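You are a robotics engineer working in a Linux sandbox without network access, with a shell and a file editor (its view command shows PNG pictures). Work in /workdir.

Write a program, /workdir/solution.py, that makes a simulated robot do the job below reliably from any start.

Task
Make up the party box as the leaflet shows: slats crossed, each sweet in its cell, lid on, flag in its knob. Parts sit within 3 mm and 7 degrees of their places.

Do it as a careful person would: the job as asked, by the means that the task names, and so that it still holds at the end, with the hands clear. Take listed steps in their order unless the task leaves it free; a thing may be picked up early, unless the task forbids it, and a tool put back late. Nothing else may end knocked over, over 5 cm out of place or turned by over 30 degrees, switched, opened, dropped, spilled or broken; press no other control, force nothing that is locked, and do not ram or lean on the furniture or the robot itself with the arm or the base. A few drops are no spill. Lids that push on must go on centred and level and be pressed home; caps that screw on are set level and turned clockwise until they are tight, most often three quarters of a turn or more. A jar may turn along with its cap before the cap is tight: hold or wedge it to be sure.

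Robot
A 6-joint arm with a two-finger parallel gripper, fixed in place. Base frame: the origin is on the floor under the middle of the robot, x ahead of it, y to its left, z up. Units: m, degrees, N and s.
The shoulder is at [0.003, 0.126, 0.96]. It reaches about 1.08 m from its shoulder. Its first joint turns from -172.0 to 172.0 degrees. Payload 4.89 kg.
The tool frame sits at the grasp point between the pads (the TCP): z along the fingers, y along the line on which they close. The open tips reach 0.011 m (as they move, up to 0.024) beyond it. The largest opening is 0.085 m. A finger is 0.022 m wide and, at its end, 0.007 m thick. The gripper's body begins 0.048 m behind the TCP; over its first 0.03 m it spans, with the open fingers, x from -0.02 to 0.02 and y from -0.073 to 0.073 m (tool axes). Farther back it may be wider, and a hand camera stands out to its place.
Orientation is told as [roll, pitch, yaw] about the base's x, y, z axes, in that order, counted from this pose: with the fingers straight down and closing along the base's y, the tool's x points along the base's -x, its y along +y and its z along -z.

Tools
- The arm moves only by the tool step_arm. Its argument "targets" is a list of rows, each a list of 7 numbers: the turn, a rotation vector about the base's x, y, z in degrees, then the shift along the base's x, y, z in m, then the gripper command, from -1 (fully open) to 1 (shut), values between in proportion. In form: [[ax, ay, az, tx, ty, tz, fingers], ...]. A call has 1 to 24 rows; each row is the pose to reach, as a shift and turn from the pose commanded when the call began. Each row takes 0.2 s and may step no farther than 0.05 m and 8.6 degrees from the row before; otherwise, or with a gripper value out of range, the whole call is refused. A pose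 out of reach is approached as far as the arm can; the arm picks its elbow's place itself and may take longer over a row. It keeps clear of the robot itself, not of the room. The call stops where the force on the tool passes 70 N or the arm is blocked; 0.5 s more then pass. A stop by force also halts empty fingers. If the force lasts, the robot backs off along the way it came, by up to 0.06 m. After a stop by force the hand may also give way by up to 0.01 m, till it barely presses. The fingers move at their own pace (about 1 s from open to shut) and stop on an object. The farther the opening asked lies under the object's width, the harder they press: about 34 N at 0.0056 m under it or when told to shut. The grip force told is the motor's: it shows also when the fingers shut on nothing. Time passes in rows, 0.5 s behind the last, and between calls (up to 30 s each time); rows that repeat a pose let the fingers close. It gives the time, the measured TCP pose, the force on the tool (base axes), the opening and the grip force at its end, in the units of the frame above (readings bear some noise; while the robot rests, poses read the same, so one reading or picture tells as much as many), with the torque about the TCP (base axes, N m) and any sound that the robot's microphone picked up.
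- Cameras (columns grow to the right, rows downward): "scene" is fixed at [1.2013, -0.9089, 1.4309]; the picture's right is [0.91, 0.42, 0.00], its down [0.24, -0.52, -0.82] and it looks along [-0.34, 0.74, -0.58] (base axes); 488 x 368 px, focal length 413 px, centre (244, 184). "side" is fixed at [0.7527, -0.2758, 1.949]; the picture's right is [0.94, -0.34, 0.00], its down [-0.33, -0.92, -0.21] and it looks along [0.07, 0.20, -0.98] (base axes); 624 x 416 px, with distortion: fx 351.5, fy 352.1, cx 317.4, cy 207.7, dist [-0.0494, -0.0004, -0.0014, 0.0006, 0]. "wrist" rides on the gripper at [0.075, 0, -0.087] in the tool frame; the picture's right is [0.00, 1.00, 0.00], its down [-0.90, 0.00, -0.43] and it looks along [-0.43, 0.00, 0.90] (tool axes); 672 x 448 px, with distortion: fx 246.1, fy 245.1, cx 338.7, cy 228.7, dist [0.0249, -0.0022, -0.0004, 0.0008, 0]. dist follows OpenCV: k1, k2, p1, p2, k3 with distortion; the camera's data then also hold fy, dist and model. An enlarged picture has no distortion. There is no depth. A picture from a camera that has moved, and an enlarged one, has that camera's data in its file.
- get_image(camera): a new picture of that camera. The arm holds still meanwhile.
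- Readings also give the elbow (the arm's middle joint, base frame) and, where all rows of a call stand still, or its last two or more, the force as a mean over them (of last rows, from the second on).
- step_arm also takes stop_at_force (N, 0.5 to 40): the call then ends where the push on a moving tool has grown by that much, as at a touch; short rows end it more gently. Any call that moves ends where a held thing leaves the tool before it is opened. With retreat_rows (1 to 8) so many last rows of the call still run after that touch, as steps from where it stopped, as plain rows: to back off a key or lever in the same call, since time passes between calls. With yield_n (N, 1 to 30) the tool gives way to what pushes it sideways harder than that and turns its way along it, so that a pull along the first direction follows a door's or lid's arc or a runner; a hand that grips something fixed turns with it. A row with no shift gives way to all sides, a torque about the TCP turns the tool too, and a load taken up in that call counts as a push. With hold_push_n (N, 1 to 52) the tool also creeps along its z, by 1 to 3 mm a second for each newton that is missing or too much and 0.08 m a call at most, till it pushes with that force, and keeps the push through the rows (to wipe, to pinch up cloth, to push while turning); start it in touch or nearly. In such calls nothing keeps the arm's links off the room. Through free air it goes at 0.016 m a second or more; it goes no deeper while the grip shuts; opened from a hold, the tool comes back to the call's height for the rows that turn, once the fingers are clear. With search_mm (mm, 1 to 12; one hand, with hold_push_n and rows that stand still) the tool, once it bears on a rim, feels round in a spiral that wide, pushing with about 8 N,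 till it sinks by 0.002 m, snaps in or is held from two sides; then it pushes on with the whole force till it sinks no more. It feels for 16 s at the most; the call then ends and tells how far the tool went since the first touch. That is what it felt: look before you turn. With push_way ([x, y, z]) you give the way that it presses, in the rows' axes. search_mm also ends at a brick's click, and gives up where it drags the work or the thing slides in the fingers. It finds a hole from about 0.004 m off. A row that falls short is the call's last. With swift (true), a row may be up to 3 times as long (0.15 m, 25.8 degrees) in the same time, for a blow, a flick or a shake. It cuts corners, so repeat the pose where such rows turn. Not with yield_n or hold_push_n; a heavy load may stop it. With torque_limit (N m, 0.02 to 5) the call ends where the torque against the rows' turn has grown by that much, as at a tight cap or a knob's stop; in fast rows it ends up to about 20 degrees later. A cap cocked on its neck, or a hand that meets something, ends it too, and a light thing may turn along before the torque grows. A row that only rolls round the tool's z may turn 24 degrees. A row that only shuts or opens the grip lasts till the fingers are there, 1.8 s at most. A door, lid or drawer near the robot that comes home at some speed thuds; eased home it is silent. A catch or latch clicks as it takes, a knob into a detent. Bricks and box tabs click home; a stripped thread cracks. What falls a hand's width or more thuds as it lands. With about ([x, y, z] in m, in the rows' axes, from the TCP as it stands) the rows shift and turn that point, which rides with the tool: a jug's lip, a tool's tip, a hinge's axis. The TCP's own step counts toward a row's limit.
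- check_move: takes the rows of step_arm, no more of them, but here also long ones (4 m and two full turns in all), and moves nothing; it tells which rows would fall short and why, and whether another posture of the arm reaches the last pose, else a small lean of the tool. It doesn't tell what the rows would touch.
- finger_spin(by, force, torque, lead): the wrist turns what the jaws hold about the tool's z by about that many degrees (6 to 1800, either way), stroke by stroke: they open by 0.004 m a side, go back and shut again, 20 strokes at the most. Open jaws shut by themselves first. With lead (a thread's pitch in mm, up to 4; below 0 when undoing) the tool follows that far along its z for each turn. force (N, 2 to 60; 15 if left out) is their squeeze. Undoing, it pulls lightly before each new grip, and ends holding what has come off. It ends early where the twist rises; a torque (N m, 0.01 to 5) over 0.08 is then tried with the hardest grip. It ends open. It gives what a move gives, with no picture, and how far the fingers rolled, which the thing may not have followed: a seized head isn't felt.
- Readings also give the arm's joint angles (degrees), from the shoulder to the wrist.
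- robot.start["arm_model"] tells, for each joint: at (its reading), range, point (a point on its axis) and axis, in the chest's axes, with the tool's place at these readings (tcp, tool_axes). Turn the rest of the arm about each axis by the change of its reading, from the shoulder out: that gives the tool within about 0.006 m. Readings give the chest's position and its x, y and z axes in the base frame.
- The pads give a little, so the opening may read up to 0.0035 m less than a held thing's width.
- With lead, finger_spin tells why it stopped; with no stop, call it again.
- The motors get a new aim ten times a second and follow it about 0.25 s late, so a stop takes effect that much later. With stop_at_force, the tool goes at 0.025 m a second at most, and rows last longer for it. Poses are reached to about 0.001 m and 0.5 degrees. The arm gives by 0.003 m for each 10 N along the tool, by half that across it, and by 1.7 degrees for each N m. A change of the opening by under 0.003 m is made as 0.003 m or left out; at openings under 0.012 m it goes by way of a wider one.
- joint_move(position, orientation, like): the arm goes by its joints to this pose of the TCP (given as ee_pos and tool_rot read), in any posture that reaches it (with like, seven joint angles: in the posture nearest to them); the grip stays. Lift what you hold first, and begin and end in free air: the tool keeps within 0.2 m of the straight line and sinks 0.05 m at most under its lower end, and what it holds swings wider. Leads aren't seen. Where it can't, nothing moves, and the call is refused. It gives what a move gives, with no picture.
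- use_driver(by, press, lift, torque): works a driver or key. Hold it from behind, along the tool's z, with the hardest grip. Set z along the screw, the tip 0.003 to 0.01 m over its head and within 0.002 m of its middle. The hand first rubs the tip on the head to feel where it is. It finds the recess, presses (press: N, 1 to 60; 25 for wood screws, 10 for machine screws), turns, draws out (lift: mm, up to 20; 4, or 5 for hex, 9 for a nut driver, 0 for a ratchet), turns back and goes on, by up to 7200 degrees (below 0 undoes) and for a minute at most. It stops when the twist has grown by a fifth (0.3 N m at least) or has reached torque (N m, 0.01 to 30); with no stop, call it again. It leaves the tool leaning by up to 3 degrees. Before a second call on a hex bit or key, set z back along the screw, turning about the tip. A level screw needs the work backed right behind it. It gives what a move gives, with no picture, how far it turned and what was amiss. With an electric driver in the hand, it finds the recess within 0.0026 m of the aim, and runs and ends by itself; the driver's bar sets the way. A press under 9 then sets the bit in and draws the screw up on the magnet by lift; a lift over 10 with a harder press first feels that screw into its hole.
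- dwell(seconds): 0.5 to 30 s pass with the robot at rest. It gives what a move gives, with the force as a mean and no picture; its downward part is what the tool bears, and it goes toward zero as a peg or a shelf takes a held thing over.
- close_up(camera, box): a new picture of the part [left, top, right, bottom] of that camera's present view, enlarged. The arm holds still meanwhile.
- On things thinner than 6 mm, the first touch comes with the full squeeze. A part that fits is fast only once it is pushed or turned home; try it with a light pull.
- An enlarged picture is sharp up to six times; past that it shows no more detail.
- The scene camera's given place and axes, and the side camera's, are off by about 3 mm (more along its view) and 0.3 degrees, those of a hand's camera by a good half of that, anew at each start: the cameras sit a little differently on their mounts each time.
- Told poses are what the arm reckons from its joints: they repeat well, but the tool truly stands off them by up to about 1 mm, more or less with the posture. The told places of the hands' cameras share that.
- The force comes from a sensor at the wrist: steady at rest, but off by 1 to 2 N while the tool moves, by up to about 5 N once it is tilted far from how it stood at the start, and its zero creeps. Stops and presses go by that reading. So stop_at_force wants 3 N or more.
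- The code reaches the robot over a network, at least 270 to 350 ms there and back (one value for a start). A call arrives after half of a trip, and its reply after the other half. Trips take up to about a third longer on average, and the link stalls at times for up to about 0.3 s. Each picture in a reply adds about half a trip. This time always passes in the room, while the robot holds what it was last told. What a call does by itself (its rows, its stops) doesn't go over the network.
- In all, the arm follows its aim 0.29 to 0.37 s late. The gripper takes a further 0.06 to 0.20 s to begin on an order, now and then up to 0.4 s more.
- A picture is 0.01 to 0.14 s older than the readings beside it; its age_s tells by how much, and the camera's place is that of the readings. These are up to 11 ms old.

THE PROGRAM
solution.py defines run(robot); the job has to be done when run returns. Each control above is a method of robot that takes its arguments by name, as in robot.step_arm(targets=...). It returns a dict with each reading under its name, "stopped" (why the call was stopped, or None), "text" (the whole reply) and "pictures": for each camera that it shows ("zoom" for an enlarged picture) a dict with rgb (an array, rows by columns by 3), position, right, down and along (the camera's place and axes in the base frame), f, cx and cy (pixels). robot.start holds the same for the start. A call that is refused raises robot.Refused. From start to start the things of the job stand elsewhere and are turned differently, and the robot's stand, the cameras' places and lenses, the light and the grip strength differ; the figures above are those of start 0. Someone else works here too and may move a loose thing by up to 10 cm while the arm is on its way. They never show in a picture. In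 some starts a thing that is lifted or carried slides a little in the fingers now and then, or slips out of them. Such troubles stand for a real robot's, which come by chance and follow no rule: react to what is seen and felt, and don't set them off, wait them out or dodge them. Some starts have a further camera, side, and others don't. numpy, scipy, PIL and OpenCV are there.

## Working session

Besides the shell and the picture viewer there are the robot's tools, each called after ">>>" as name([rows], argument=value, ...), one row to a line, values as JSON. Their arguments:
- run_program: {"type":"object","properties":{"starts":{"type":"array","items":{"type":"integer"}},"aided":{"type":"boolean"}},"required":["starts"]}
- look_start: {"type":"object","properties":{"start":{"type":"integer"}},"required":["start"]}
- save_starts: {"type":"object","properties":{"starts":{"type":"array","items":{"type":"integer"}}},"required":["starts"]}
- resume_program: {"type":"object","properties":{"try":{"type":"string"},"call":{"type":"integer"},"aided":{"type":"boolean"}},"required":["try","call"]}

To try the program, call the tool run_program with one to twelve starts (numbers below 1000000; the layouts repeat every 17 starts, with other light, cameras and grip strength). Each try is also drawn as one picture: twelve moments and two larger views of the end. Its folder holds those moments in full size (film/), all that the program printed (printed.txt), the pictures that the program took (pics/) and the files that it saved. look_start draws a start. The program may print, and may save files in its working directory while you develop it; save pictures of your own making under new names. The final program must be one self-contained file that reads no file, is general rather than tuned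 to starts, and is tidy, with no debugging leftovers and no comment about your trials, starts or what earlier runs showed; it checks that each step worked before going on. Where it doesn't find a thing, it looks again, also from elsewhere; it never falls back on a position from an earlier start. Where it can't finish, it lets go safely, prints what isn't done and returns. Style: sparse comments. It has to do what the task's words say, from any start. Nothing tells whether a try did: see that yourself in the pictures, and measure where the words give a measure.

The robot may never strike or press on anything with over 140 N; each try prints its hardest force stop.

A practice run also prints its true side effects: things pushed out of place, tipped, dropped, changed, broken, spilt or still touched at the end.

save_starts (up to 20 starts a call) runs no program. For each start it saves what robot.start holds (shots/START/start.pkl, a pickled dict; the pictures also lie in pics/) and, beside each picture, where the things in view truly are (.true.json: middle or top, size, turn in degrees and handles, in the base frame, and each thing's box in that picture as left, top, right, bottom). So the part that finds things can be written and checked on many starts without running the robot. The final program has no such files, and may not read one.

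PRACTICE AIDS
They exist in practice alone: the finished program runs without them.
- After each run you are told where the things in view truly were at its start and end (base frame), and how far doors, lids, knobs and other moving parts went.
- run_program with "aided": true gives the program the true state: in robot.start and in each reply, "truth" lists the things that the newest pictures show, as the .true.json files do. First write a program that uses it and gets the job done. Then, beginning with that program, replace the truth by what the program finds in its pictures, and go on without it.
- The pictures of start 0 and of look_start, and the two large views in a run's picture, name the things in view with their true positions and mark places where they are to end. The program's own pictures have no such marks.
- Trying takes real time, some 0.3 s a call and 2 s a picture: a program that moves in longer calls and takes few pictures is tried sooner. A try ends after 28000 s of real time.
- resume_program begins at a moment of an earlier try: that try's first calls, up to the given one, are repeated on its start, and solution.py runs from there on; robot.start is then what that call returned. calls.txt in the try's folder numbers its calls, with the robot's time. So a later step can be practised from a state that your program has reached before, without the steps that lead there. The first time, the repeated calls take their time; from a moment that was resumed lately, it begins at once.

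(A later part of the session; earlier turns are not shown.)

```bash
cd /workdir; cat src/e_world.py src/f_arm.py
```

```text
# ---------------------------------------------------------------- what lies where

CELLS = {'chocolate': [(1, 1), (1, -1), (-1, 1), (-1, -1)], 'coconut': [(1, 0), (-1, 0)],
         'strawberry': [(0, 0)], 'fudge': [(0, 1), (0, -1)]}
FLOOR = .0055
SEATS = [('slat', shift(x, 0, FLOOR + .012) @ turn(Z, 90)) for x in (.028, -.028)] \
    + [('slat', shift(0, y, FLOOR + .012) @ turn(X, 180)) for y in (.028, -.028)] \
    + [(kind, shift(.056 * i, .056 * j, FLOOR + .017)) for kind in CELLS for i, j in CELLS[kind]] \
    + [('lid', shift(0, 0, FLOOR)), ('flag', shift(0, 0, .0545) @ turn(Z, 90))]
LID, FLAG = 13, 14
COUNTS = {'leaflet': 1, 'box': 1, 'lid': 1, 'flag': 1, 'slat': 4, **{kind: len(CELLS[kind]) for kind in CELLS}}
RESTS = {'slat': (0, 0, 0, 90, 90, 60, 120), 'flag': (0, 90), **{kind: (0, 0, 70, 108) for kind in CELLS}}
SYMMETRY = {'slat': 180, 'flag': 180, 'lid': 90}
TABLE_GUESS = .74
THROUGH_GLASS, PLAUSIBLE, SURE = .22, .38, .55


def search(kind, views, floor, seeds):
    """Likely poses: pins the shape to pixels of its colours in the ways it can rest, then climbs from the best."""
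    poses, count = [], 8000 // len(views)
    for view, (colours, rows) in product(views, skin(kind)):
        pixels = np.argwhere(view.map(colours) * view.open > .5)[:, ::-1]
        if not len(pixels):
            continue
        rays = view.rays(pixels[RNG.integers(len(pixels), size=count)])
        T = np.tile(np.eye(4), (count, 1, 1))
        turns = np.c_[RNG.choice(RESTS.get(kind, [0]), count), RNG.uniform(0, 360, count)]
        T[:, :3, :3] = Rotation.from_euler('xz', turns, degrees=True).as_matrix()
        pins = np.einsum('nij,nj->ni', T[:, :3, :3], rows[RNG.integers(len(rows), size=count), :3])
        height = -(T[:, 2, :3] @ Thing(kind, T[0]).corners.T).min(1)
        if kind not in LEVEL_KINDS:
            height += RNG.uniform(0, .045, count) * (RNG.random(count) < .3)
        for _ in range(3):
            z = floor(T[:, :3, 3]) + height + pins[:, 2]
            T[:, :3, 3] = view.eye + rays * ((z - view.eye[2]) / np.minimum(rays[:, 2], -.05))[:, None] - pins
        poses.append(T)
    if not poses:
        return []
    poses = np.concatenate(poses)
    poses = poses[np.argsort(-likeness(kind, poses, views, count=24))[:2000]]
    poses = poses[np.argsort(-likeness(kind, poses, views))]
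    found = []
    while len(poses) and len(found) < seeds:
        found.append(climb(kind, poses[0], views, floor))
        apart = norm(poses[:, :3, 3] - poses[0, :3, 3], axis=1) > .015
        poses = poses[apart & (Thing(kind, found[-1]).distance(poses[:, :3, 3]) > .008)]
    return found


def overlap(thing, other, gap):
    points = np.vstack([rows[:60, :3] for _, rows in skin(thing.kind)])
    return np.mean(other.distance(apply(thing.T, points)) < gap)


def notch(slat, views):
    """Turns the slat's frame so that z points out of its notches, adding to the evidence so far."""
    points = apply(slat.T, np.array([(x, 0, z) for z in both(.0075) for x in both(.028)]))
    evidence = min(slat.notches, .7)
    for view in views:
        cell = view.cell(view.project(points))
        sight = abs(unit(points[:2] - view.eye) @ slat.T[:3, :3])
        weight = np.clip(3 * sight[:, 1] - sight[:, 0] - .5, 0, 1) * view.open[cell][:2] * view.open[cell][2:]
        yellow = view.map(('yellow',))[cell]
        evidence += weight @ (yellow[:2] - yellow[2:])
    if evidence < 0:
        slat.T = slat.T @ turn(X, 180)
    slat.notches = abs(evidence)


def slide(slat, views, others):
    """Shifts the slat along its length to where the pictures show the most of it."""
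    along = np.arange(-145, 146) / 1000
    points = apply(slat.T, np.array(list(product(along, [0], (-.009, -.003, .003, .009)))))
    shown = np.full(len(points), np.inf)
    for view in views:
        cell = view.cell(view.project(points))
        seen = (view.open[cell] > 0) & ~view.screened(points, [t for t in others if t.kind not in ('slat', 'rack')])
        shown[seen] = np.minimum(shown, view.map(('yellow',))[cell])[seen]
    score = np.where(shown < np.inf, np.minimum(shown, .4) - .15, 0).reshape(len(along), -1).sum(1)
    slat.T = slat.T @ shift(along[83:-83][np.argmax(np.convolve(score, np.ones(167), 'valid') - abs(along[83:-83]) * 100)])


def patches(views, colour, height, size):
    """Level patches of this colour at least size cm wide, each as its points, the largest first."""
    grid = np.stack(np.meshgrid(np.arange(.2, 1.5, .01), np.arange(-1.2, 1.2, .01), [height]), -1)[:, :, 0]
    cells = [view.cell(view.project(grid)) for view in views]
    seen = sum(view.open[cell] for view, cell in zip(views, cells))
    shown = sum(view.open[cell] * view.map((colour,))[cell] for view, cell in zip(views, cells))
    count, labels = cv2.connectedComponents(cv2.morphologyEx((shown > .55 * seen).astype(np.uint8), cv2.MORPH_OPEN, np.ones((size, size))))
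    return sorted((grid[labels == k] for k in range(1, count)), key=len, reverse=True)


def find_board(views):
    found = patches(views, 'teal', TABLE_GUESS + .012, 2)
    if not found or len(found[0]) < 300:
        return None
    points = np.vstack([p for p in found if len(p) > 20 and norm(p.mean(0) - found[0].mean(0)) < .6])
    corners = cv2.boxPoints(cv2.minAreaRect(points[:, :2].astype(np.float32)))
    middle, across = corners.mean(0), min(corners[1] - corners[0], corners[2] - corners[1], key=norm)
    T = at(turn(Z, heading(across * np.sign(across @ middle))), (*middle, points[0, 2]))
    return fit(Thing('board', T), views, slack=(.02, .02, .01, 0, 0, 3), reaches=(20, 10, 4, 2))


class World:
    def __init__(self, board):
        self.board, self.things, self.fixed, self.done = board, [], [], set()

    @property
    def table(self):
        return self.board.p[2] - .012

    def all(self, kind):
        return [t for t in self.things + self.fixed if t.kind == kind]

    def one(self, kind):
        return next(iter(self.all(kind)), None)

    def around(self, *without):
        return [t for t in self.things + self.fixed if t not in without]

    def floor(self, points):
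        z = np.where((abs(apply(inv(self.board.T), points)[..., :2]) < (.167, .442)).all(-1), self.board.p[2], self.table)
        for box in self.all('box'):
            z = np.where((abs(apply(inv(box.T), points)[..., :2]) < .084).all(-1), box.p[2] + FLOOR, z)
        return z

    def on_table(self, points):
        return (abs(apply(inv(self.board.T), points)[..., :2] - (.025, 0)) < (.41, .61)).all(-1)

    def rise(self, thing):
        """How far the thing's lowest point is above what it would lie on."""
        return apply(thing.T, thing.corners)[:, 2].min() - self.floor(thing.p)

    def boxed(self):
        """The things that are in or on the box."""
        box = self.one('box')
        return [t for t in self.things if t is not box and (abs(apply(inv(box.T) @ t.T, t.beads)[:, :2]) < .086).all(1).any()]

    def seat(self, number):
        kind, T = SEATS[number]
        T = self.one('box').T @ T
        return at(T, (*self.one('lid').p[:2], T[2, 3])) if kind == 'flag' and self.one('lid') else T

    def occupant(self, number, tolerance, lenient):
        kind = SEATS[number][0]
        for thing in self.all(kind):
            error = inv(self.seat(number)) @ thing.T
            twist = wrap(heading(error[:3, 0]), SYMMETRY.get(kind, 1))
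            near = norm(error[:2, 3]) < tolerance + .0006 * (lenient or thing.nudges > 1) and abs(error[2, 3]) < .0035
            if near and angle(error[:3, 2], Z) < 5.5 and abs(twist) < 5.5:
                return thing

    def groove(self, slat):
        """The seat that the slat seems to stand in, whichever way up."""
        for number in range(4) if self.one('box') else ():
            corners = apply(inv(self.seat(number)) @ slat.T, np.array(list(product(both(.08), [0], both(.012)))))
            if (abs(abs(corners) - (.08, 0, .012)) < (.012, .003, .009)).all():
                return number

    def cell(self, sweet):
        """The centre of the cell that the sweet has sunk into."""
        if sweet.kind in CELLS and self.done >= set(range(4)):
            for number in range(4, LID):
                if (abs(apply(inv(self.seat(number)), sweet.p)) < (.02, .02, .006)).all():
                    return self.seat(number)[:3, 3]

    def covered(self):
        return self.done >= set(range(LID)) and self.one('lid') in self.boxed()

    def settle(self, thing):
        """Lays the thing flat on the floor if it nearly lies so."""
        up = thing.T[:3, :3] @ unit(np.round(thing.T[2, :3]))
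        flat = Thing(thing.kind, at(pose(spin(np.cross(up, Z))) @ thing.T, thing.p))
        flat.T = shift(0, 0, -self.rise(flat)) @ flat.T
        near = norm(apply(flat.T, flat.corners) - apply(thing.T, thing.corners), axis=1).max() < .0028
        if near:
            thing.T = flat.T
        return near

    def measure(self, thing, views, others=None):
        """Refines the thing's pose, taking it to rest flat where it nearly does."""
        others, kind = others or self.around(thing), thing.kind
        if kind in CELLS:
            self.measure_sweet(thing, views, others)
        elif kind == 'slat':
            self.measure_slat(thing, views, others)
        elif kind in LEVEL_KINDS:
            thing.T = at(level(thing.T), (*thing.p[:2], self.board.p[2] if kind == 'box' else self.table))
            fit(thing, views, others, (.01, .01, .0005, 0, 0, 5), reaches=(12, 6, 4, 2, 2), blur=.1)
        else:
            fit(thing, views, others)
            if kind == 'lid' and self.settle(thing):
                fit(thing, views, others, (.003, .003, .0003, 0, 0, 2), reaches=(3, 2))
        return thing

    def measure_slat(self, slat, views, others):
        number = self.groove(slat)
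        if number not in self.done or self.seated_match(number, views, others) < SURE:
            fit(slat, views, others, reaches=(6, 4))
            slide(slat, views, others)
            fit(slat, views, others, reaches=(4, 2, 2))
            number = number if self.groove(slat) is None else self.groove(slat)
            if number is None or self.seated_match(number, views, others) < .92 * slat.match:
                if self.settle(slat):
                    fit(slat, views, others, (.003, .003, .0003, 0, 0, 2), reaches=(3, 2))
                return notch(slat, views)
        slat.match = self.seated_match(number, views, others)
        if number in self.done | {2, 3}:
            slat.T = self.seat(number)
        else:
            slat.T = self.seat(number) @ turn(X, 180 * (slat.tilt > 90))
            notch(slat, views)

    def seated_match(self, number, views, others):
        return fit(Thing('slat', self.seat(number)), views, others, (.0005, .0005, .0005, 0, 0, .3), reaches=(2,)).match

    def measure_sweet(self, thing, views, others):
        fit(thing, views, others, reaches=(6, 4))
        height = self.floor(thing.p) + .017
        resting = abs(thing.p[2] - height) < .009
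        if resting:
            ray = thing.p - np.mean([view.eye for view in views], axis=0)
            thing.T = shift(*ray * (height - thing.p[2]) / ray[2]) @ thing.T
        lying = np.array([at(turn(Z, yaw) @ turn(Y, tilt), thing.p) for tilt in (45, 70, 108) for yaw in range(0, 360, 20)])
        lying = lying[np.argsort(-likeness(thing.kind, lying, views))[:2]]
        slack = (.005, .005, .0007 if resting else .005)
        options = [fit(Thing(thing.kind, T), views, others, (*slack, tilt, tilt, tilt), reaches=(4, 2, 2))
                   for T, tilt in ((shift(*thing.p), 0), (thing.T, 10), (lying[0], 10), (lying[1], 10))]
        best = max(options, key=lambda t: t.match * (1.05 if t.tilt < .01 else 1 if t.tilt > 55 else .85))
        thing.T, thing.match = best.T, best.match

    def move_box(self, T):
        """Notes that the box, with what is in it, stands at T or a quarter turn from that."""
        box = self.one('box')
        T = T @ turn(Z, 90 * round(heading(T[:3, :3].T @ box.T[:3, 0]) / 90))
        for thing in self.boxed():
            if thing.kind not in ('lid', 'flag'):
                thing.T = T @ inv(box.T) @ thing.T
        box.T = T

    def track_box(self, views):
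        """Measures the box again; a lid that is down around it tells where it is."""
        box, lid = self.one('box'), self.one('lid')
        if not self.covered():
            seen = self.measure(copy(box), views, self.around(box))
            if seen.match < PLAUSIBLE:
                raise Setback('the box is not where it was')
            self.move_box(seen.T)
        elif self.measure(lid, views).tilt < 1 and abs(self.rise(lid)) < .002 and norm(lid.p - box.p) < .02:
            self.move_box(at(level(lid.T), (*lid.p[:2], box.p[2])))

    def locate(self, kind, views, guesses, count):
        """Up to count things of this kind, the most convincing first."""
        known = [t for t in self.things if t.kind != 'box' or kind == 'lid']
        options, found = [self.measure(Thing(kind, T), views) for T in guesses], []
        for skipped in (None, known, known, []):
            sure = [t for t in found if t.match > SURE]
            if len(sure) == count:
                break
            if skipped is not None:
                rest = [view.without(skipped + sure) for view in views]
                options += [self.measure(Thing(kind, T), views) for T in search(kind, rest, self.floor, count - len(sure) + 2)]
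            found = []
            for thing in sorted(options, key=lambda t: -t.match):
                if thing.match > PLAUSIBLE and self.rise(thing) > -.012 and self.on_table(thing.p) and len(found) < count \
                        and all(overlap(thing, t, .006) < .4 for t in found):
                    found.append(thing)
        return found

    def screen(self, view):
        """Keeps the view from mistaking the cloth or the room for parts."""
        for cloth in self.all('cloth'):
            view.blank(cloth)
        table = Thing('table', self.board.T, [block((-.38, .39), both(.59), (-.013, -.012), 'grey')])
        view.open &= cv2.dilate(view.cover([table, *self.things]), np.ones((21, 21)))
        return view

    def survey(self, views):
        first = not self.things
        if first:
            self.board = find_board(views) or self.board
            self.fixed = [Thing('cloth', np.eye(4), [Part([(x, y, self.table + z) for x, y, _ in patch for z in (0, .11)], 'yellow')])
                          for patch in patches(views, 'yellow', self.table + .047, 5)
                          if self.on_table(patch).any() and np.mean(self.floor(patch)) < self.table + .006]
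        for kind, count in COUNTS.items():
            if kind in ('slat', *CELLS) and self.covered():
                continue
            before, self.things = self.all(kind), [t for t in self.things if t.kind != kind]
            guesses = [t.T for t in before] + [box.T @ T for box in self.all('box') for k, T in SEATS if k == kind]
            if kind == 'leaflet':
                guesses += [climb(kind, self.board.T @ shift(-.275, y, -.012), views, self.floor) for y in (-.3, -.2, -.1, 0, .1)]
            found = self.locate(kind, views, guesses, count)
            for thing, old in product(found, before):
                if norm(thing.T - old.T) < .1 and norm(thing.p - old.p) < .005:
                    thing.notches = max(thing.notches, old.notches)
            self.things += before or found if kind == 'box' else found or (before if kind == 'leaflet' else [])
            if kind == 'leaflet':
                views = [self.screen(view) for view in views]
            if kind == 'box' and found:
                T = found[0].T
                found[0].T = at(self.board.T, T[:3, 3])
                self.move_box(T)
        if first:
            self.fixed += [Thing('rack', at(level(t.T), (*t.p[:2], self.board.p[2] + .012))) for t in self.all('slat') if abs(t.tilt - 90) > 70]
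            self.fixed += [Thing('stand', shift(*t.p[:2], self.board.p[2])) for t in self.all('flag') if t.tilt < 20]


# ---------------------------------------------------------------- the arm

BASE = np.array([.06, 0, .96])
UPPER_ARM, FOREARM, WIDEST = .425, .392, .085


def split(T):
    """A tool pose as position, lean and yaw, the yaw counted the way the wrist can turn."""
    lean = unit(np.cross(-Z, T[:3, 2])) * angle(-Z, T[:3, 2])
    midway = heading(T[:3, 3] - BASE) - 11
    yaw = heading(-spin(-np.radians(lean)) @ T[:3, 0])
    return np.r_[T[:3, 3], lean[:2], midway + wrap(yaw - midway)]


def join(x):
    return pose(spin(np.radians([*x[3:5], 0])), x[:3]) @ hand(x[5])


def glide(poses, step, swing):
    """Tool poses along the way through these, at most step metres and swing degrees apart."""
    marks, way = [split(T) for T in poses], []
    for a, b in zip(marks, marks[1:]):
        count = int(max(norm((b - a)[:3]) / step, norm((b - a)[3:]) / swing)) + 1
        way += [join(x) for x in np.linspace(a, b, count + 1)[1:]]
    return np.array(way)


def links(tools):
    """Whether the arm reaches each tool pose with ease, and centres and radii of spheres that cover it there."""
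    z = tools[:, :3, 2]
    wrist = tools[:, :3, 3] - .242 * z - BASE
    swing = np.arctan2(wrist[:, 1], wrist[:, 0]) - np.arcsin(.134 / np.maximum(norm(wrist[:, :2], axis=1), .2))
    out = np.c_[np.cos(swing), np.sin(swing), 0 * swing]
    side = np.cross(Z, out)
    stub = unit(np.cross(z, side))
    fore = wrist - .1 * stub - .134 * side
    bend = np.arccos(np.clip(((fore ** 2).sum(1) - UPPER_ARM ** 2 - FOREARM ** 2) / (2 * UPPER_ARM * FOREARM), -1, 1))
    pitch = np.arctan2((fore * out).sum(1), fore[:, 2]) - np.arctan2(np.sin(bend), UPPER_ARM / FOREARM + np.cos(bend))
    elbow = UPPER_ARM * (out * np.sin(pitch)[:, None] + Z * np.cos(pitch)[:, None])
    tubes = [(.138 * side, elbow + .138 * side, .05, 12), (elbow + .027 * side, elbow + .147 * side, .058, 4),
             (elbow + .007 * side, fore + .007 * side, .04, 18), (fore - .01 * side, fore + .13 * side, .04, 7),
             (wrist - .11 * stub, wrist + .01 * stub, .04, 6), (wrist - .02 * z, wrist + .1 * z, .042, 6)]
    centres = np.concatenate([np.linspace(a, b, count, axis=1) for a, b, _, count in tubes], 1)
    radii = np.concatenate([[radius] * count for _, _, radius, count in tubes])
    reached = (abs(np.degrees(bend) - 80) < 65) & ((stub * tools[:, :3, 0]).sum(1) < .96) & (abs((z * side).sum(1)) < .9)
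    return reached, centres + BASE, radii


class Arm:
    def __init__(self, robot):
        self.robot, self.mount = robot, MOUNT
        self.load = self.grip = None
        self.read(robot.start)
        self.aim, self.opening = self.T, min(self.width, WIDEST)

    def read(self, reply):
        self.T = pose(Rotation.from_euler('xyz', reply['tool_rot'], degrees=True).as_matrix(), reply['ee_pos']) @ DOWN
        self.width, self.force = max(reply['grip_width'], 0), reply['grip_force']
        self.holding = self.width > .0012 and self.force > 1.5

    def send(self, poses, **options):
        fingers = float(np.clip(1 - 2 * self.opening / WIDEST, -1, 1))
        rows = [[*Rotation.from_matrix(T[:3, :3] @ self.aim[:3, :3].T).as_rotvec(degrees=True).tolist(),
                 *(T - self.aim)[:3, 3].tolist(), fingers] for T in poses]
        reply = self.robot.step_arm(targets=rows, **options)
        self.read(reply)
        wanted, reached = split(poses[-1]), split(self.T)
        if reply['stopped'] or norm((reached - wanted)[:3]) > .0007 or norm((reached - wanted)[3:]) > .7:
            self.aim = self.T
        else:
            # Commanded poses add up exactly, while each reading carries its own rounding.
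            self.aim = join(.7 * wanted + .3 * reached)
        if self.load and not self.holding:
            self.load = None
            raise Setback('it slipped out of the fingers')
        return not reply['stopped']

    def move(self, *goals, step=.045, touch=None):
        """Goes through the goals; false if stopped short, as by a push of `touch` newtons."""
        poses = glide([self.aim, *goals], step, 7.5)
        options = {'stop_at_force': touch} if touch else {}
        return all(self.send(poses[k:k + 24], **options) for k in range(0, len(poses), 24))

    def fingers(self, opening):
        self.opening = opening
        self.send([self.aim])

    def clasp(self, width, delicate):
        """Closes on a thing of about this width; on a delicate one in small steps, till it is just held."""
        for under in np.arange(.002 if delicate else .005, .009, .001):
            self.fingers(width - under if width > .01 else 0)
            if self.force > 3:
                return self.holding and abs(self.width - width) < .009
            self.fingers(width + .003)
        return False

    def view(self, box=None):
        reply = self.robot.close_up(camera='wrist', box=box) if box else self.robot.get_image(camera='wrist')
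        fingers = Thing('gripper', self.T, gripper(round(self.width, 3)))
        return View(reply['pictures']['zoom' if box else 'wrist'], self.T @ self.mount, [fingers])
```

```bash
cd /workdir; cat src/g_plan.py; cat src/z_dev.py
```

```text
# ---------------------------------------------------------------- planning

TILTS = (0, 8, -8, 16, -16, 24, -24, 32, -32, -40, -48, -56, -64)
STANDOFF, CRUISE, CLEAR, ROOMY, RIM = .05, .066, .0002, .008, .032
EASY = 3.5
FACING = {'slat': .33, 'flag': .6}
Grasp = namedtuple('Grasp', 'cost tool grip width opening')
Goal = namedtuple('Goal', 'cost T seat')
Plan = namedtuple('Plan', 'cost thing grasp goal')


def room(world, tools, width, skip=(), load=None):
    """For each tool pose, the narrowest gap between the robot, with its load (thing, grip), and the world."""
    reached, centres, radii = links(tools)
    lowest = (centres[..., 2] - radii).min(1)
    gap = np.where(reached & (lowest > world.board.p[2] + .01), .02, -1)
    things = world.around(*skip)
    middles = [apply(thing.T, thing.middle) for thing in things]
    for thing, middle in zip(things, middles):
        near = (gap > -1) & (lowest < middle[2] + thing.radius)
        if near.any():
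            gap[near] = np.minimum(gap[near], (thing.distance(centres[near], .1) - radii).min(1) - .012)
    for mover, grip in [(Thing('gripper', np.eye(4), gripper(round(width, 3))), np.eye(4))] + ([load] if load else []):
        live = np.flatnonzero(gap > -.01)
        poses, shape = tools[live] @ grip, Thing(mover.kind, np.eye(4), mover.parts)
        beads = spread(poses, shape.beads)
        gap[live[(beads[..., 2] - world.floor(beads)).min(1) < CLEAR]] = -1
        for thing, middle in zip(things, middles):
            near = shape.distance(spread(inv(poses), middle[None]), 0)[:, 0] < thing.radius + .02
            if near.any():
                apart = np.minimum(thing.distance(beads[near]).min(1),
                                   shape.distance(spread(inv(poses[near]) @ thing.T, thing.corners)).min(1))
                gap[live[near]] = np.minimum(gap[live[near]], apart - .005 * (thing.kind == 'leaflet'))
    return gap


def access(world, tools, width, skip=(), load=None):
    """Room at these tool poses and on the ways in and out of them."""
    gap = room(world, tools, width, skip, load)
    for way in (tools @ shift(0, 0, -STANDOFF), shift(0, 0, STANDOFF) @ tools, tools @ shift(0, 0, -.02), shift(0, 0, .02) @ tools):
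        live = gap > CLEAR
        if live.any():
            gap[live] = np.minimum(gap[live], room(world, way[live], width, skip))
    return gap


def squeeze(gap):
    """The cost of so little room."""
    return np.where(gap > CLEAR, np.interp(gap, (0, .002, ROOMY), (8, 2, 0)), np.inf)


def lowest(T, parts):
    return min(apply(T, part.points)[:, 2].min() for part in parts)


def route(world, start, end, width, load=None):
    """The corners of a clear way: up, across and down, higher and with detours if need be."""
    a, b = split(start), split(end)
    height = max(a[2], b[2], 0 if load or norm((b - a)[:2]) < .1 else world.table + .15)
    for attempt in range(400):
        doubt = max(attempt - 4, 0) / 400
        corners = np.array([a, (a + b) / 2, b])
        corners[:, 2] = height + (.015 * attempt if not doubt else RNG.uniform(-.1 * doubt, .04 + .3 * doubt, 3))
        if doubt:
            corners[:, :2] += RNG.normal(size=(3, 2)) * [[.01 + .1 * doubt], [.06], [.01 + .1 * doubt]]
            corners[1, 3:] = a[3:] + (b - a)[3:] * RNG.random(3)
            corners[::2, 2] = np.maximum(corners[::2, 2], (a[2], b[2]))
        corners = [join(x) for x in corners]
        tools = glide([start, *corners, end], .015, 5)
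        near = [norm(tools[:, :3, 3] - T[:3, 3], axis=1) + .1 * norm(tools[:, :3, 0] - T[:3, 0], axis=1) for T in (start, end)]
        margin = np.minimum(.3 * np.minimum(near[0] - .02, near[1]), .011)
        if links(tools)[0].all() and all((room(world, tools[part], width, load[:1] if load else (), load) > margin[part]).all()
                                         for part in (np.s_[::4], np.s_[:])):
            return corners
    raise Setback('no clear way for the arm')


def holds(thing):
    """Ways to hold the thing: cost, the tool at the point to be gripped, depth past it, width, the thing once gripped."""
    T, kind = thing.T, thing.kind
    if kind in CELLS:
        frame = at(turn(Z, heading(T[:3, 2])), apply(T, -.003 * Z))
        for yaw, tilt, depth in product(range(0, 360, 5), range(-64, 37, 4), (.007, .005)):
            askew = abs(np.sin(np.radians(yaw)) * np.sin(np.radians(thing.tilt)))
            yield abs(tilt) / 10 + 4 * askew + 1500 * (.007 - depth), frame @ hand(yaw, tilt), depth, .037, T
    elif kind == 'slat':
        for roll, yaw, tilt, along in product((0, 180), (0, 180), TILTS[:7], (0, .011, -.011)):
            lean = (T @ turn(X, roll))[2, 1:3]
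            for back in {0, np.clip(np.degrees(np.arctan2(*lean)), -25, 25).round()} if lean[1] > .5 else ():
                for depth in (0, -.003):
                    yield (abs(tilt) / 10 + 200 * abs(along) - 600 * depth + .02 * abs(back),
                           T @ turn(X, roll - back) @ shift(along) @ hand(yaw, tilt), depth, .003, T @ turn(X, -back))
        for roll, yaw, tilt, along, depth in product(both(90), (0, 180), TILTS[:5], np.arange(-3, 4) * .02, (.006, .001)):
            if (T @ turn(X, roll))[2, 2] > .5:
                yield (8 + abs(tilt) / 4 + 60 * abs(along) - 200 * depth, T @ turn(X, roll) @ shift(along) @ hand(yaw, tilt),
                       depth - .011 * abs(np.sin(np.radians(tilt))), .024, T)
    elif kind == 'flag':
        for yaw, tilt in product((0, 180), TILTS[:7]):
            yield abs(tilt) / 10, T @ shift(0, 0, .085) @ hand(yaw, tilt), .019, .004, T
        for yaw, tilt, (aside, depth) in product(both(90), range(-90, 91, 10), ((0, .012), (0, .0012), (.009, .001), (-.009, .001))):
            yield (5 + abs(tilt) / 30 + 3 * (depth < .01) + 100 * abs(aside),
                   T @ shift(0, 0, .083) @ hand(yaw, tilt) @ shift(aside), depth, .038, T)
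    elif kind == 'lid':
        for yaw, tilt, depth in product(range(0, 360, 15), TILTS[:9], (.017, .013)):
            yield abs(tilt) / 10 - 200 * depth, T @ shift(0, 0, .0675) @ hand(yaw, tilt), depth, .024, T
    else:
        for yaw in both(90):
            yield 0, T @ shift(*LEAFLET_TOP) @ turn(Y, -LEAFLET_LEAN) @ hand(yaw), .025, .003, T


def cell_holds(world, sweet):
    """Ways to pinch a sweet that has sunk into a cell, given as by holds."""
    points = apply(sweet.T, np.vstack([part.scatter(1500)[0] for part in sweet.parts]))
    for yaw, depth in product(range(0, 360, 15), (.002, 0, -.002, -.0035)):
        frame = at(level(world.one('box').T), sweet.p) @ hand(yaw)
        x, y, z = apply(inv(frame), points).T
        y = y[(abs(x) < .011) & (z < depth)]
        yield 3 - 300 * depth, frame @ shift(0, (y.min() + y.max()) / 2), depth, round(np.ptp(y), 3), sweet.T


def grasps(world, thing):
    """The grasps for which there is room, roughly the best first."""
    sunk = world.cell(thing) is not None
    spare = .004 if sunk else .037 if thing.kind == 'leaflet' else .015
    options = [(cost + RNG.uniform(0, .3), frame @ shift(0, 0, depth - fingertip(width)), width, T)
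               for cost, frame, depth, width, T in (cell_holds(world, thing) if sunk else holds(thing))]
    reached = links(np.array([option[1] for option in options]))[0]
    options = sorted(compress(options, reached), key=lambda option: option[0])
    options = options[::len(options) // 1300 + 1]
    alone = copy(world)
    alone.things, alone.fixed = [thing], []
    for k in range(0, len(options), 60):
        for width in {option[2] for option in options[k:k + 60]}:
            batch = [option for option in options[k:k + 60] if option[2] == width]
            tools = np.array([option[1] for option in batch])
            gaps = access(world, tools, width + spare, [thing])
            live = gaps > CLEAR
            if live.any():
                live[live] = np.minimum(room(world, tools[live], width, [thing]),
                                        room(alone, tools[live], width + spare) + .005 * (thing.kind == 'leaflet')) > CLEAR
            for (cost, tool, _, T), gap in compress(zip(batch, gaps), live):
                yield Grasp(cost + squeeze(gap), tool, inv(tool) @ T, width, width + spare)


def above_cells(world, tool, width, gap):
    """The tool raised, if need be, till its fingers are this gap above the box's rim."""
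    return shift(0, 0, max(world.one('box').p[2] + RIM + gap - lowest(tool, gripper(round(width, 3))), 0)) @ tool


def seat_goals(world, thing, seats, grasp):
    goals = []
    for number in seats:
        seat = world.seat(number)
        if thing.kind in CELLS:
            if abs(grasp.grip[1, 2]) < .07:
                for yaw in range(0, 360, 90):
                    tool = seat @ turn(Z, yaw - heading(grasp.grip[1, :3])) @ inv(grasp.grip)
                    goals.append(Goal(0, above_cells(world, tool, grasp.width, .003) @ grasp.grip, number))
        elif thing.kind != 'slat' or grasp.width < .01:
            goals += [Goal(0, seat @ turn(Z, yaw), number) for yaw in range(0, 360, SYMMETRY[thing.kind])]
    return goals


def free_spots(world, thing):
    """Places on the board with room around them and within easy reach, with their costs."""
    spots = apply(world.board.T, np.array(list(product(np.arange(-.13, .131, .02), np.arange(-.4, .401, .02), [0]))))
    free = np.min([t.distance(spots + .005 * Z, .1) + .03 * (t.kind == 'rack') for t in world.around(thing)], axis=0)
    costs = 60 * np.maximum(.08 - free, 0) + 10 * abs(norm((spots - BASE)[:, :2], axis=1) - .75) + 2 * norm(spots - thing.p, axis=1)
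    costs += RNG.uniform(0, .5, len(spots)) + 100 * (free < .035) + 100 * (norm(spots - thing.p, axis=1) < .03)
    return [(costs[k], spots[k]) for k in np.argsort(costs)[:40] if costs[k] < 100]


def parking_goals(thing, attitudes, spots):
    goals = []
    for (cost, R), yaw in product(attitudes, range(0, 360, 20)):
        T = at(turn(Z, yaw) @ R, (0, 0, 0))
        T = shift(0, 0, .001 - lowest(T, thing.parts)) @ T
        goals += [Goal(cost + price + 2 * abs(T[0, 2]), shift(*spot) @ T, None) for price, spot in spots]
    return goals


def upright_goals(thing, spots, notches_up, grasp):
    """Ways to set the thing down so that it can be taken straight to its seat next."""
    if thing.kind in CELLS:
        attitudes = [(tilt, hand(0, tilt) @ grasp.grip) for tilt in TILTS]
        attitudes = [(abs(tilt) / 20 + angle(R[:3, 2], Z) / 6, R) for tilt, R in attitudes if angle(R[:3, 2], Z) < 21]
        return parking_goals(thing, attitudes, spots)
    if thing.kind == 'slat' and grasp.width > .01:
        lean = shift(-.0024, 0, .0162) @ turn(Y, 40) @ turn(X, 0 if notches_up else 180)
        return [Goal(cost, edge @ lean @ turn(Z, yaw), edge) for cost, edge in spots for yaw in both(90)]
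    return []


def pushes(edge):
    """The open hand where it has pushed a slat that leans on this edge of the board nearly upright."""
    return np.array([edge @ shift(-.0178, 0, .0012 + fingertip(.06)) @ hand(yaw) for yaw in (0, 180)])


def leaning_sites(world, thing):
    """Frames on the table at the board's edges, x pointing into the board, where a slat can be stood up."""
    edges = [world.board.T @ turn(Z, yaw) @ shift(-depth, along, -.012)
             for yaw, depth, length in ((0, .165, .44), (90, .44, .165), (180, .165, .44), (270, .44, .165))
             for along in np.arange(.06 - length, length - .059, .03)]
    sites = []
    for edge in edges:
        takes = np.array([edge @ shift(-.001, 0, .0135 + fingertip(.003)) @ hand(yaw) for yaw in both(90)])
        cost = sum(squeeze(access(world, tools, width, [thing])).min() for tools, width in ((pushes(edge), .06), (takes, .018)))
        if cost < np.inf:
            sites.append((cost + 3 * norm(edge[:3, 3] - thing.p) + RNG.uniform(0, .5), edge))
    return sites


def best_plan(world, thing, goals_for, now):
    """The cheapest of the first few pairs of grasp and goal for which there is room."""
    plans, failures = [], 0
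    for grasp in grasps(world, thing):
        goals = sorted(goals_for(grasp), key=lambda goal: goal.cost)
        if not goals:
            continue
        tools = np.array([goal.T for goal in goals]) @ inv(grasp.grip)
        reached = np.flatnonzero(links(tools)[0])[:400]
        for k in range(0, len(reached), 40):
            batch = reached[k:k + 40]
            load = None if isinstance(goals[0].seat, int) else (thing, grasp.grip)
            costs = squeeze(access(world, tools[batch], grasp.width + .003, [thing], load))
            yaw = split(grasp.tool)[5]
            costs += [goals[i].cost + (abs(split(tools[i])[5] - yaw) + abs(split(now)[5] - yaw)) / 200 for i in batch]
            if costs.min() < np.inf:
                plans.append(Plan(grasp.cost + costs.min(), thing, grasp, goals[batch[np.argmin(costs)]]))
                break
            failures += len(batch)
        easy = len(plans) >= 6 and (len(goals) > 40 or min(plan.cost for plan in plans) < EASY)
        if easy or len(plans) >= 24 or failures > 8000:
            break
    return min(plans, key=lambda plan: plan.cost, default=None)


def nudges(world, sweet, width):
    """Tool poses in which the closing fingertips push the sweet's top to the centre of its cell."""
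    cell = world.cell(sweet)
    point = (*cell[:2], world.one('box').p[2] + RIM + .0008)
    tools = np.array([at(hand(heading(sweet.p - cell) + yaw, tilt), point) @ shift(0, 0, -fingertip(width))
                      for tilt in TILTS[:7] for yaw in both(90)])
    return np.array([above_cells(world, tool, width, .0008) for tool in tools])


def viewpoint(world, things, now, views):
    """A tool pose from which the camera sees the things from close by, and from the side opposite these views."""
    point = np.mean([apply(thing.T, thing.middle) for thing in things], axis=0)
    distance = .1 if len(things) > 1 else .3 if things[0].kind == 'leaflet' else min(.06 + things[0].radius / 2, .11)
    options = list(product(range(0, 360, 30), (0, 15, -15, 30, -30, -45), (0, .04, .09, .15)))
    tools = np.array([at(level(world.board.T) @ hand(yaw, tilt), point) @ shift(0, 0, -distance - more) for yaw, tilt, more in options])
    costs = np.array([abs(tilt) / 20 + 25 * more + abs(split(T)[5] - split(now)[5]) / 150 for (_, tilt, more), T in zip(options, tools)])
    sight = unit(spread(tools, MOUNT[None, :3, 3])[:, 0] - point)
    for thing in things:
        costs += 20 * np.maximum(FACING.get(thing.kind, 0) - abs(sight @ thing.T[:3, 1]), 0)
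    for view in views:
        other = unit(view.eye - point)
        costs += np.maximum(35 - angle(sight, other), 0) / 5 + 3 * norm((sight + other)[:, :2], axis=1)
    for k in np.argsort(costs + RNG.uniform(0, .2, len(costs))):
        if room(world, tools[k:k + 1], WIDEST)[0] > .01:
            return tools[k]
    raise Setback('it cannot be seen from close by')




# ---- dev harness
import pickle, time, traceback
np.set_printoptions(precision=4, suppress=True, linewidth=200)
class D: t0=time.process_time(); truth=None; calls=0; time=0; recs=[]; job=None; lines=[]
def log(*a):
    D.lines.append(f'[{D.calls}] '+' '.join(str(x) for x in a)); open('log.txt','w').write('\n'.join(D.lines)+'\n')
OFF={'lid':.0335,'flag':.0425,'box':.016,'leaflet':.133}
def err(t):
    T=D.truth['things'] if isinstance(D.truth,dict) else D.truth or []
    c=[o for o in T if t.kind in o['name'] and 'yaw' in o]
    if not c: return f'{t.kind[:5]} m{t.match:.2f}'
    p=apply(t.T,np.array([0,0,OFF.get(t.kind,0)])); o=min(c,key=lambda o:norm(p-o['centre']))
    yaw=f" y{wrap(heading(t.T[:3,0])-o['yaw'],SYMMETRY.get(t.kind,90)):.1f}" if t.kind not in CELLS else ''
    return f"{t.kind[:5]} e{','.join('%.1f'%x for x in (p-o['centre'])*1000)}{yaw} t{t.tilt:.0f}/{o.get('tilt',0)} m{t.match:.2f}"
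class Proxy:
    def __init__(s,r): s.r=r; s.start=r.start; s.Refused=r.Refused
    def __getattr__(s,n):
        def f(**k):
            r=getattr(s.r,n)(**k); D.calls+=1
            if r.get('truth') and r.get('pictures'): D.truth=r['truth']
            if r.get('stopped') and 'changed by' not in r['stopped']: log('STOP',r['stopped'][:60])
            D.last=r; D.time=r.get('time_s',D.time)
            if r.get('ft_force') and norm(r['ft_force'])>9: log('FORCE',r['ft_force'],r['ee_pos'])
            return r
        return f
def state():
    J=D.job; W=J.world; A=J.arm
    return dict(call=D.calls,T=A.T,width=A.width,mount=A.mount,truth=D.truth,board=W and W.board.T,done=W and set(W.done),home=J.home,
        things=W and [(t.kind,t.T,t.notches) for t in W.things],fixed=W and [(t.kind,t.T,t.corners) for t in W.fixed],load=A.load and W.things.index(A.load),grip=A.grip)
def hook(cls,name,after=None,before=None):
    f=getattr(cls,name)
    def g(s,*a,**k):
        if before: before(s,*a)
        try: r=f(s,*a,**k)
        except Setback as e:
            if not hasattr(e,'told'): e.told=1; log('SETBACK in',name,e,[err(x) for x in a if isinstance(x,Thing)])
            raise
        if after: after(s,r,*a)
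        return r
    setattr(cls,name,g)
def tag(p):
    sg=lambda T:np.degrees(np.arcsin(-T[2,0])); put=p.goal.T@inv(p.grasp.grip)
    return f"== {p.thing.kind} {p.thing.p.round(3)} T{p.thing.tilt:.0f} -> {p.goal.seat if not isinstance(p.goal.seat,np.ndarray) else 'edge'} {p.goal.T[:3,3].round(3)} yaw {split(p.grasp.tool)[5]:.0f},{split(put)[5]:.0f} tilt {sg(p.grasp.tool):.0f},{sg(put):.0f} w{p.grasp.width} c{p.cost:.1f} t={D.time:.0f}"
def toff(J,t,k):
    T=D.truth['things'] if isinstance(D.truth,dict) else D.truth or []
    b=[o for o in T if 'box' in o['name'] and 'yaw' in o]; c=[o for o in T if t.kind in o['name'] and 'yaw' in o]
    if not b or not c: return ''
    p=apply(t.T,np.array([0,0,OFF.get(t.kind,0)])); o=min(c,key=lambda o:norm(p-o['centre']))
    S=at(turn(Z,wrap(b[0]['yaw'],90)),b[0]['centre'])@shift(0,0,-.016)@SEATS[k][1]@shift(0,0,OFF.get(t.kind,0))
    return ' TRUE '+','.join('%.1f'%x for x in (o['centre']-S[:3,3])*1000)
def offs(J,t):
    W=J.world; k=min((k for k in range(15) if SEATS[k][0]==t.kind),key=lambda k:norm(W.seat(k)[:3,3]-t.p)); return f"{err(t)} off{k}:"+','.join('%.1f'%x for x in (t.p-W.seat(k)[:3,3])*1000)+toff(J,t,k)
hook(Arm,'view',lambda s,r,*a:D.recs.append(state()))
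hook(Job,'carry_out',before=lambda s,p:log(tag(p)))
hook(Job,'inspect',lambda s,r,t:t in s.world.boxed() or log(' insp',err(t),f'n{t.notches:.1f}' if t.kind=='slat' else ''))
hook(Job,'centre',before=lambda s,t:log('== centre',t.kind))
hook(Job,'inspect_box',lambda s,r,ts:log(' box',err(s.world.one('box')),*[offs(s,t) for t in ts]))
hook(Job,'pick',lambda s,r,t,g:log(' pick',err(t),'w',s.arm.width,D.last['grip_force']))
def pre(s,*a): D.g=s.arm.grip
hook(Job,'sight',lambda s,r,seat:log(' sight',err(s.arm.load),'d',((s.arm.grip-D.g)[:3,3]*1000).round(1),'%.1f'%np.degrees(cv2.Rodrigues((s.arm.grip@inv(D.g))[:3,:3])[0][1,0]),err(s.world.one('lid' if seat==FLAG else 'box'))),pre)
hook(Arm,'fingers',lambda s,r,w:s.force>1.5 and log(' fing %.4f'%w,s.width,s.force))
hook(Job,'lower',lambda s,r,*a:log(' lower %.1f'%(r*1000),D.last['ft_force']))
hook(World,'survey',lambda s,r,v:log('survey',len(s.things),' | '.join(f'{t.kind[:4]} {t.match:.2f}'+(f' T{t.tilt:.0f}' if 8<t.tilt<172 else '') for t in s.things)))
hook(Job,'calibrate',lambda s,r:log('calib',((s.arm.mount-MOUNT)[:3,3]*1000).round(1),'board z %.4f'%s.world.board.p[2],err(s.world.one('box'))))
for n in ('survey','advance','travel'): hook(Job,n)
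class Abort(Exception): pass
def bo(s):
    D.backs=getattr(D,'backs',0)+1
    pickle.dump(D.recs,open('recs.pkl','wb'))
    if D.backs>MAXBACK: raise Abort()
MAXBACK=9
hook(Job,'back_off',before=bo)
_init=Job.__init__
def init(s,r): D.job=s; _init(s,r)
Job.__init__=init
_run=run
def run(robot):
    try: _run(Proxy(robot))
    except Exception: log(traceback.format_exc())
    log('END',sorted(D.job.world.done),'t',D.time,'cpu %.0f'%(time.process_time()-D.t0)); pickle.dump(D.recs,open('recs.pkl','wb'))
```

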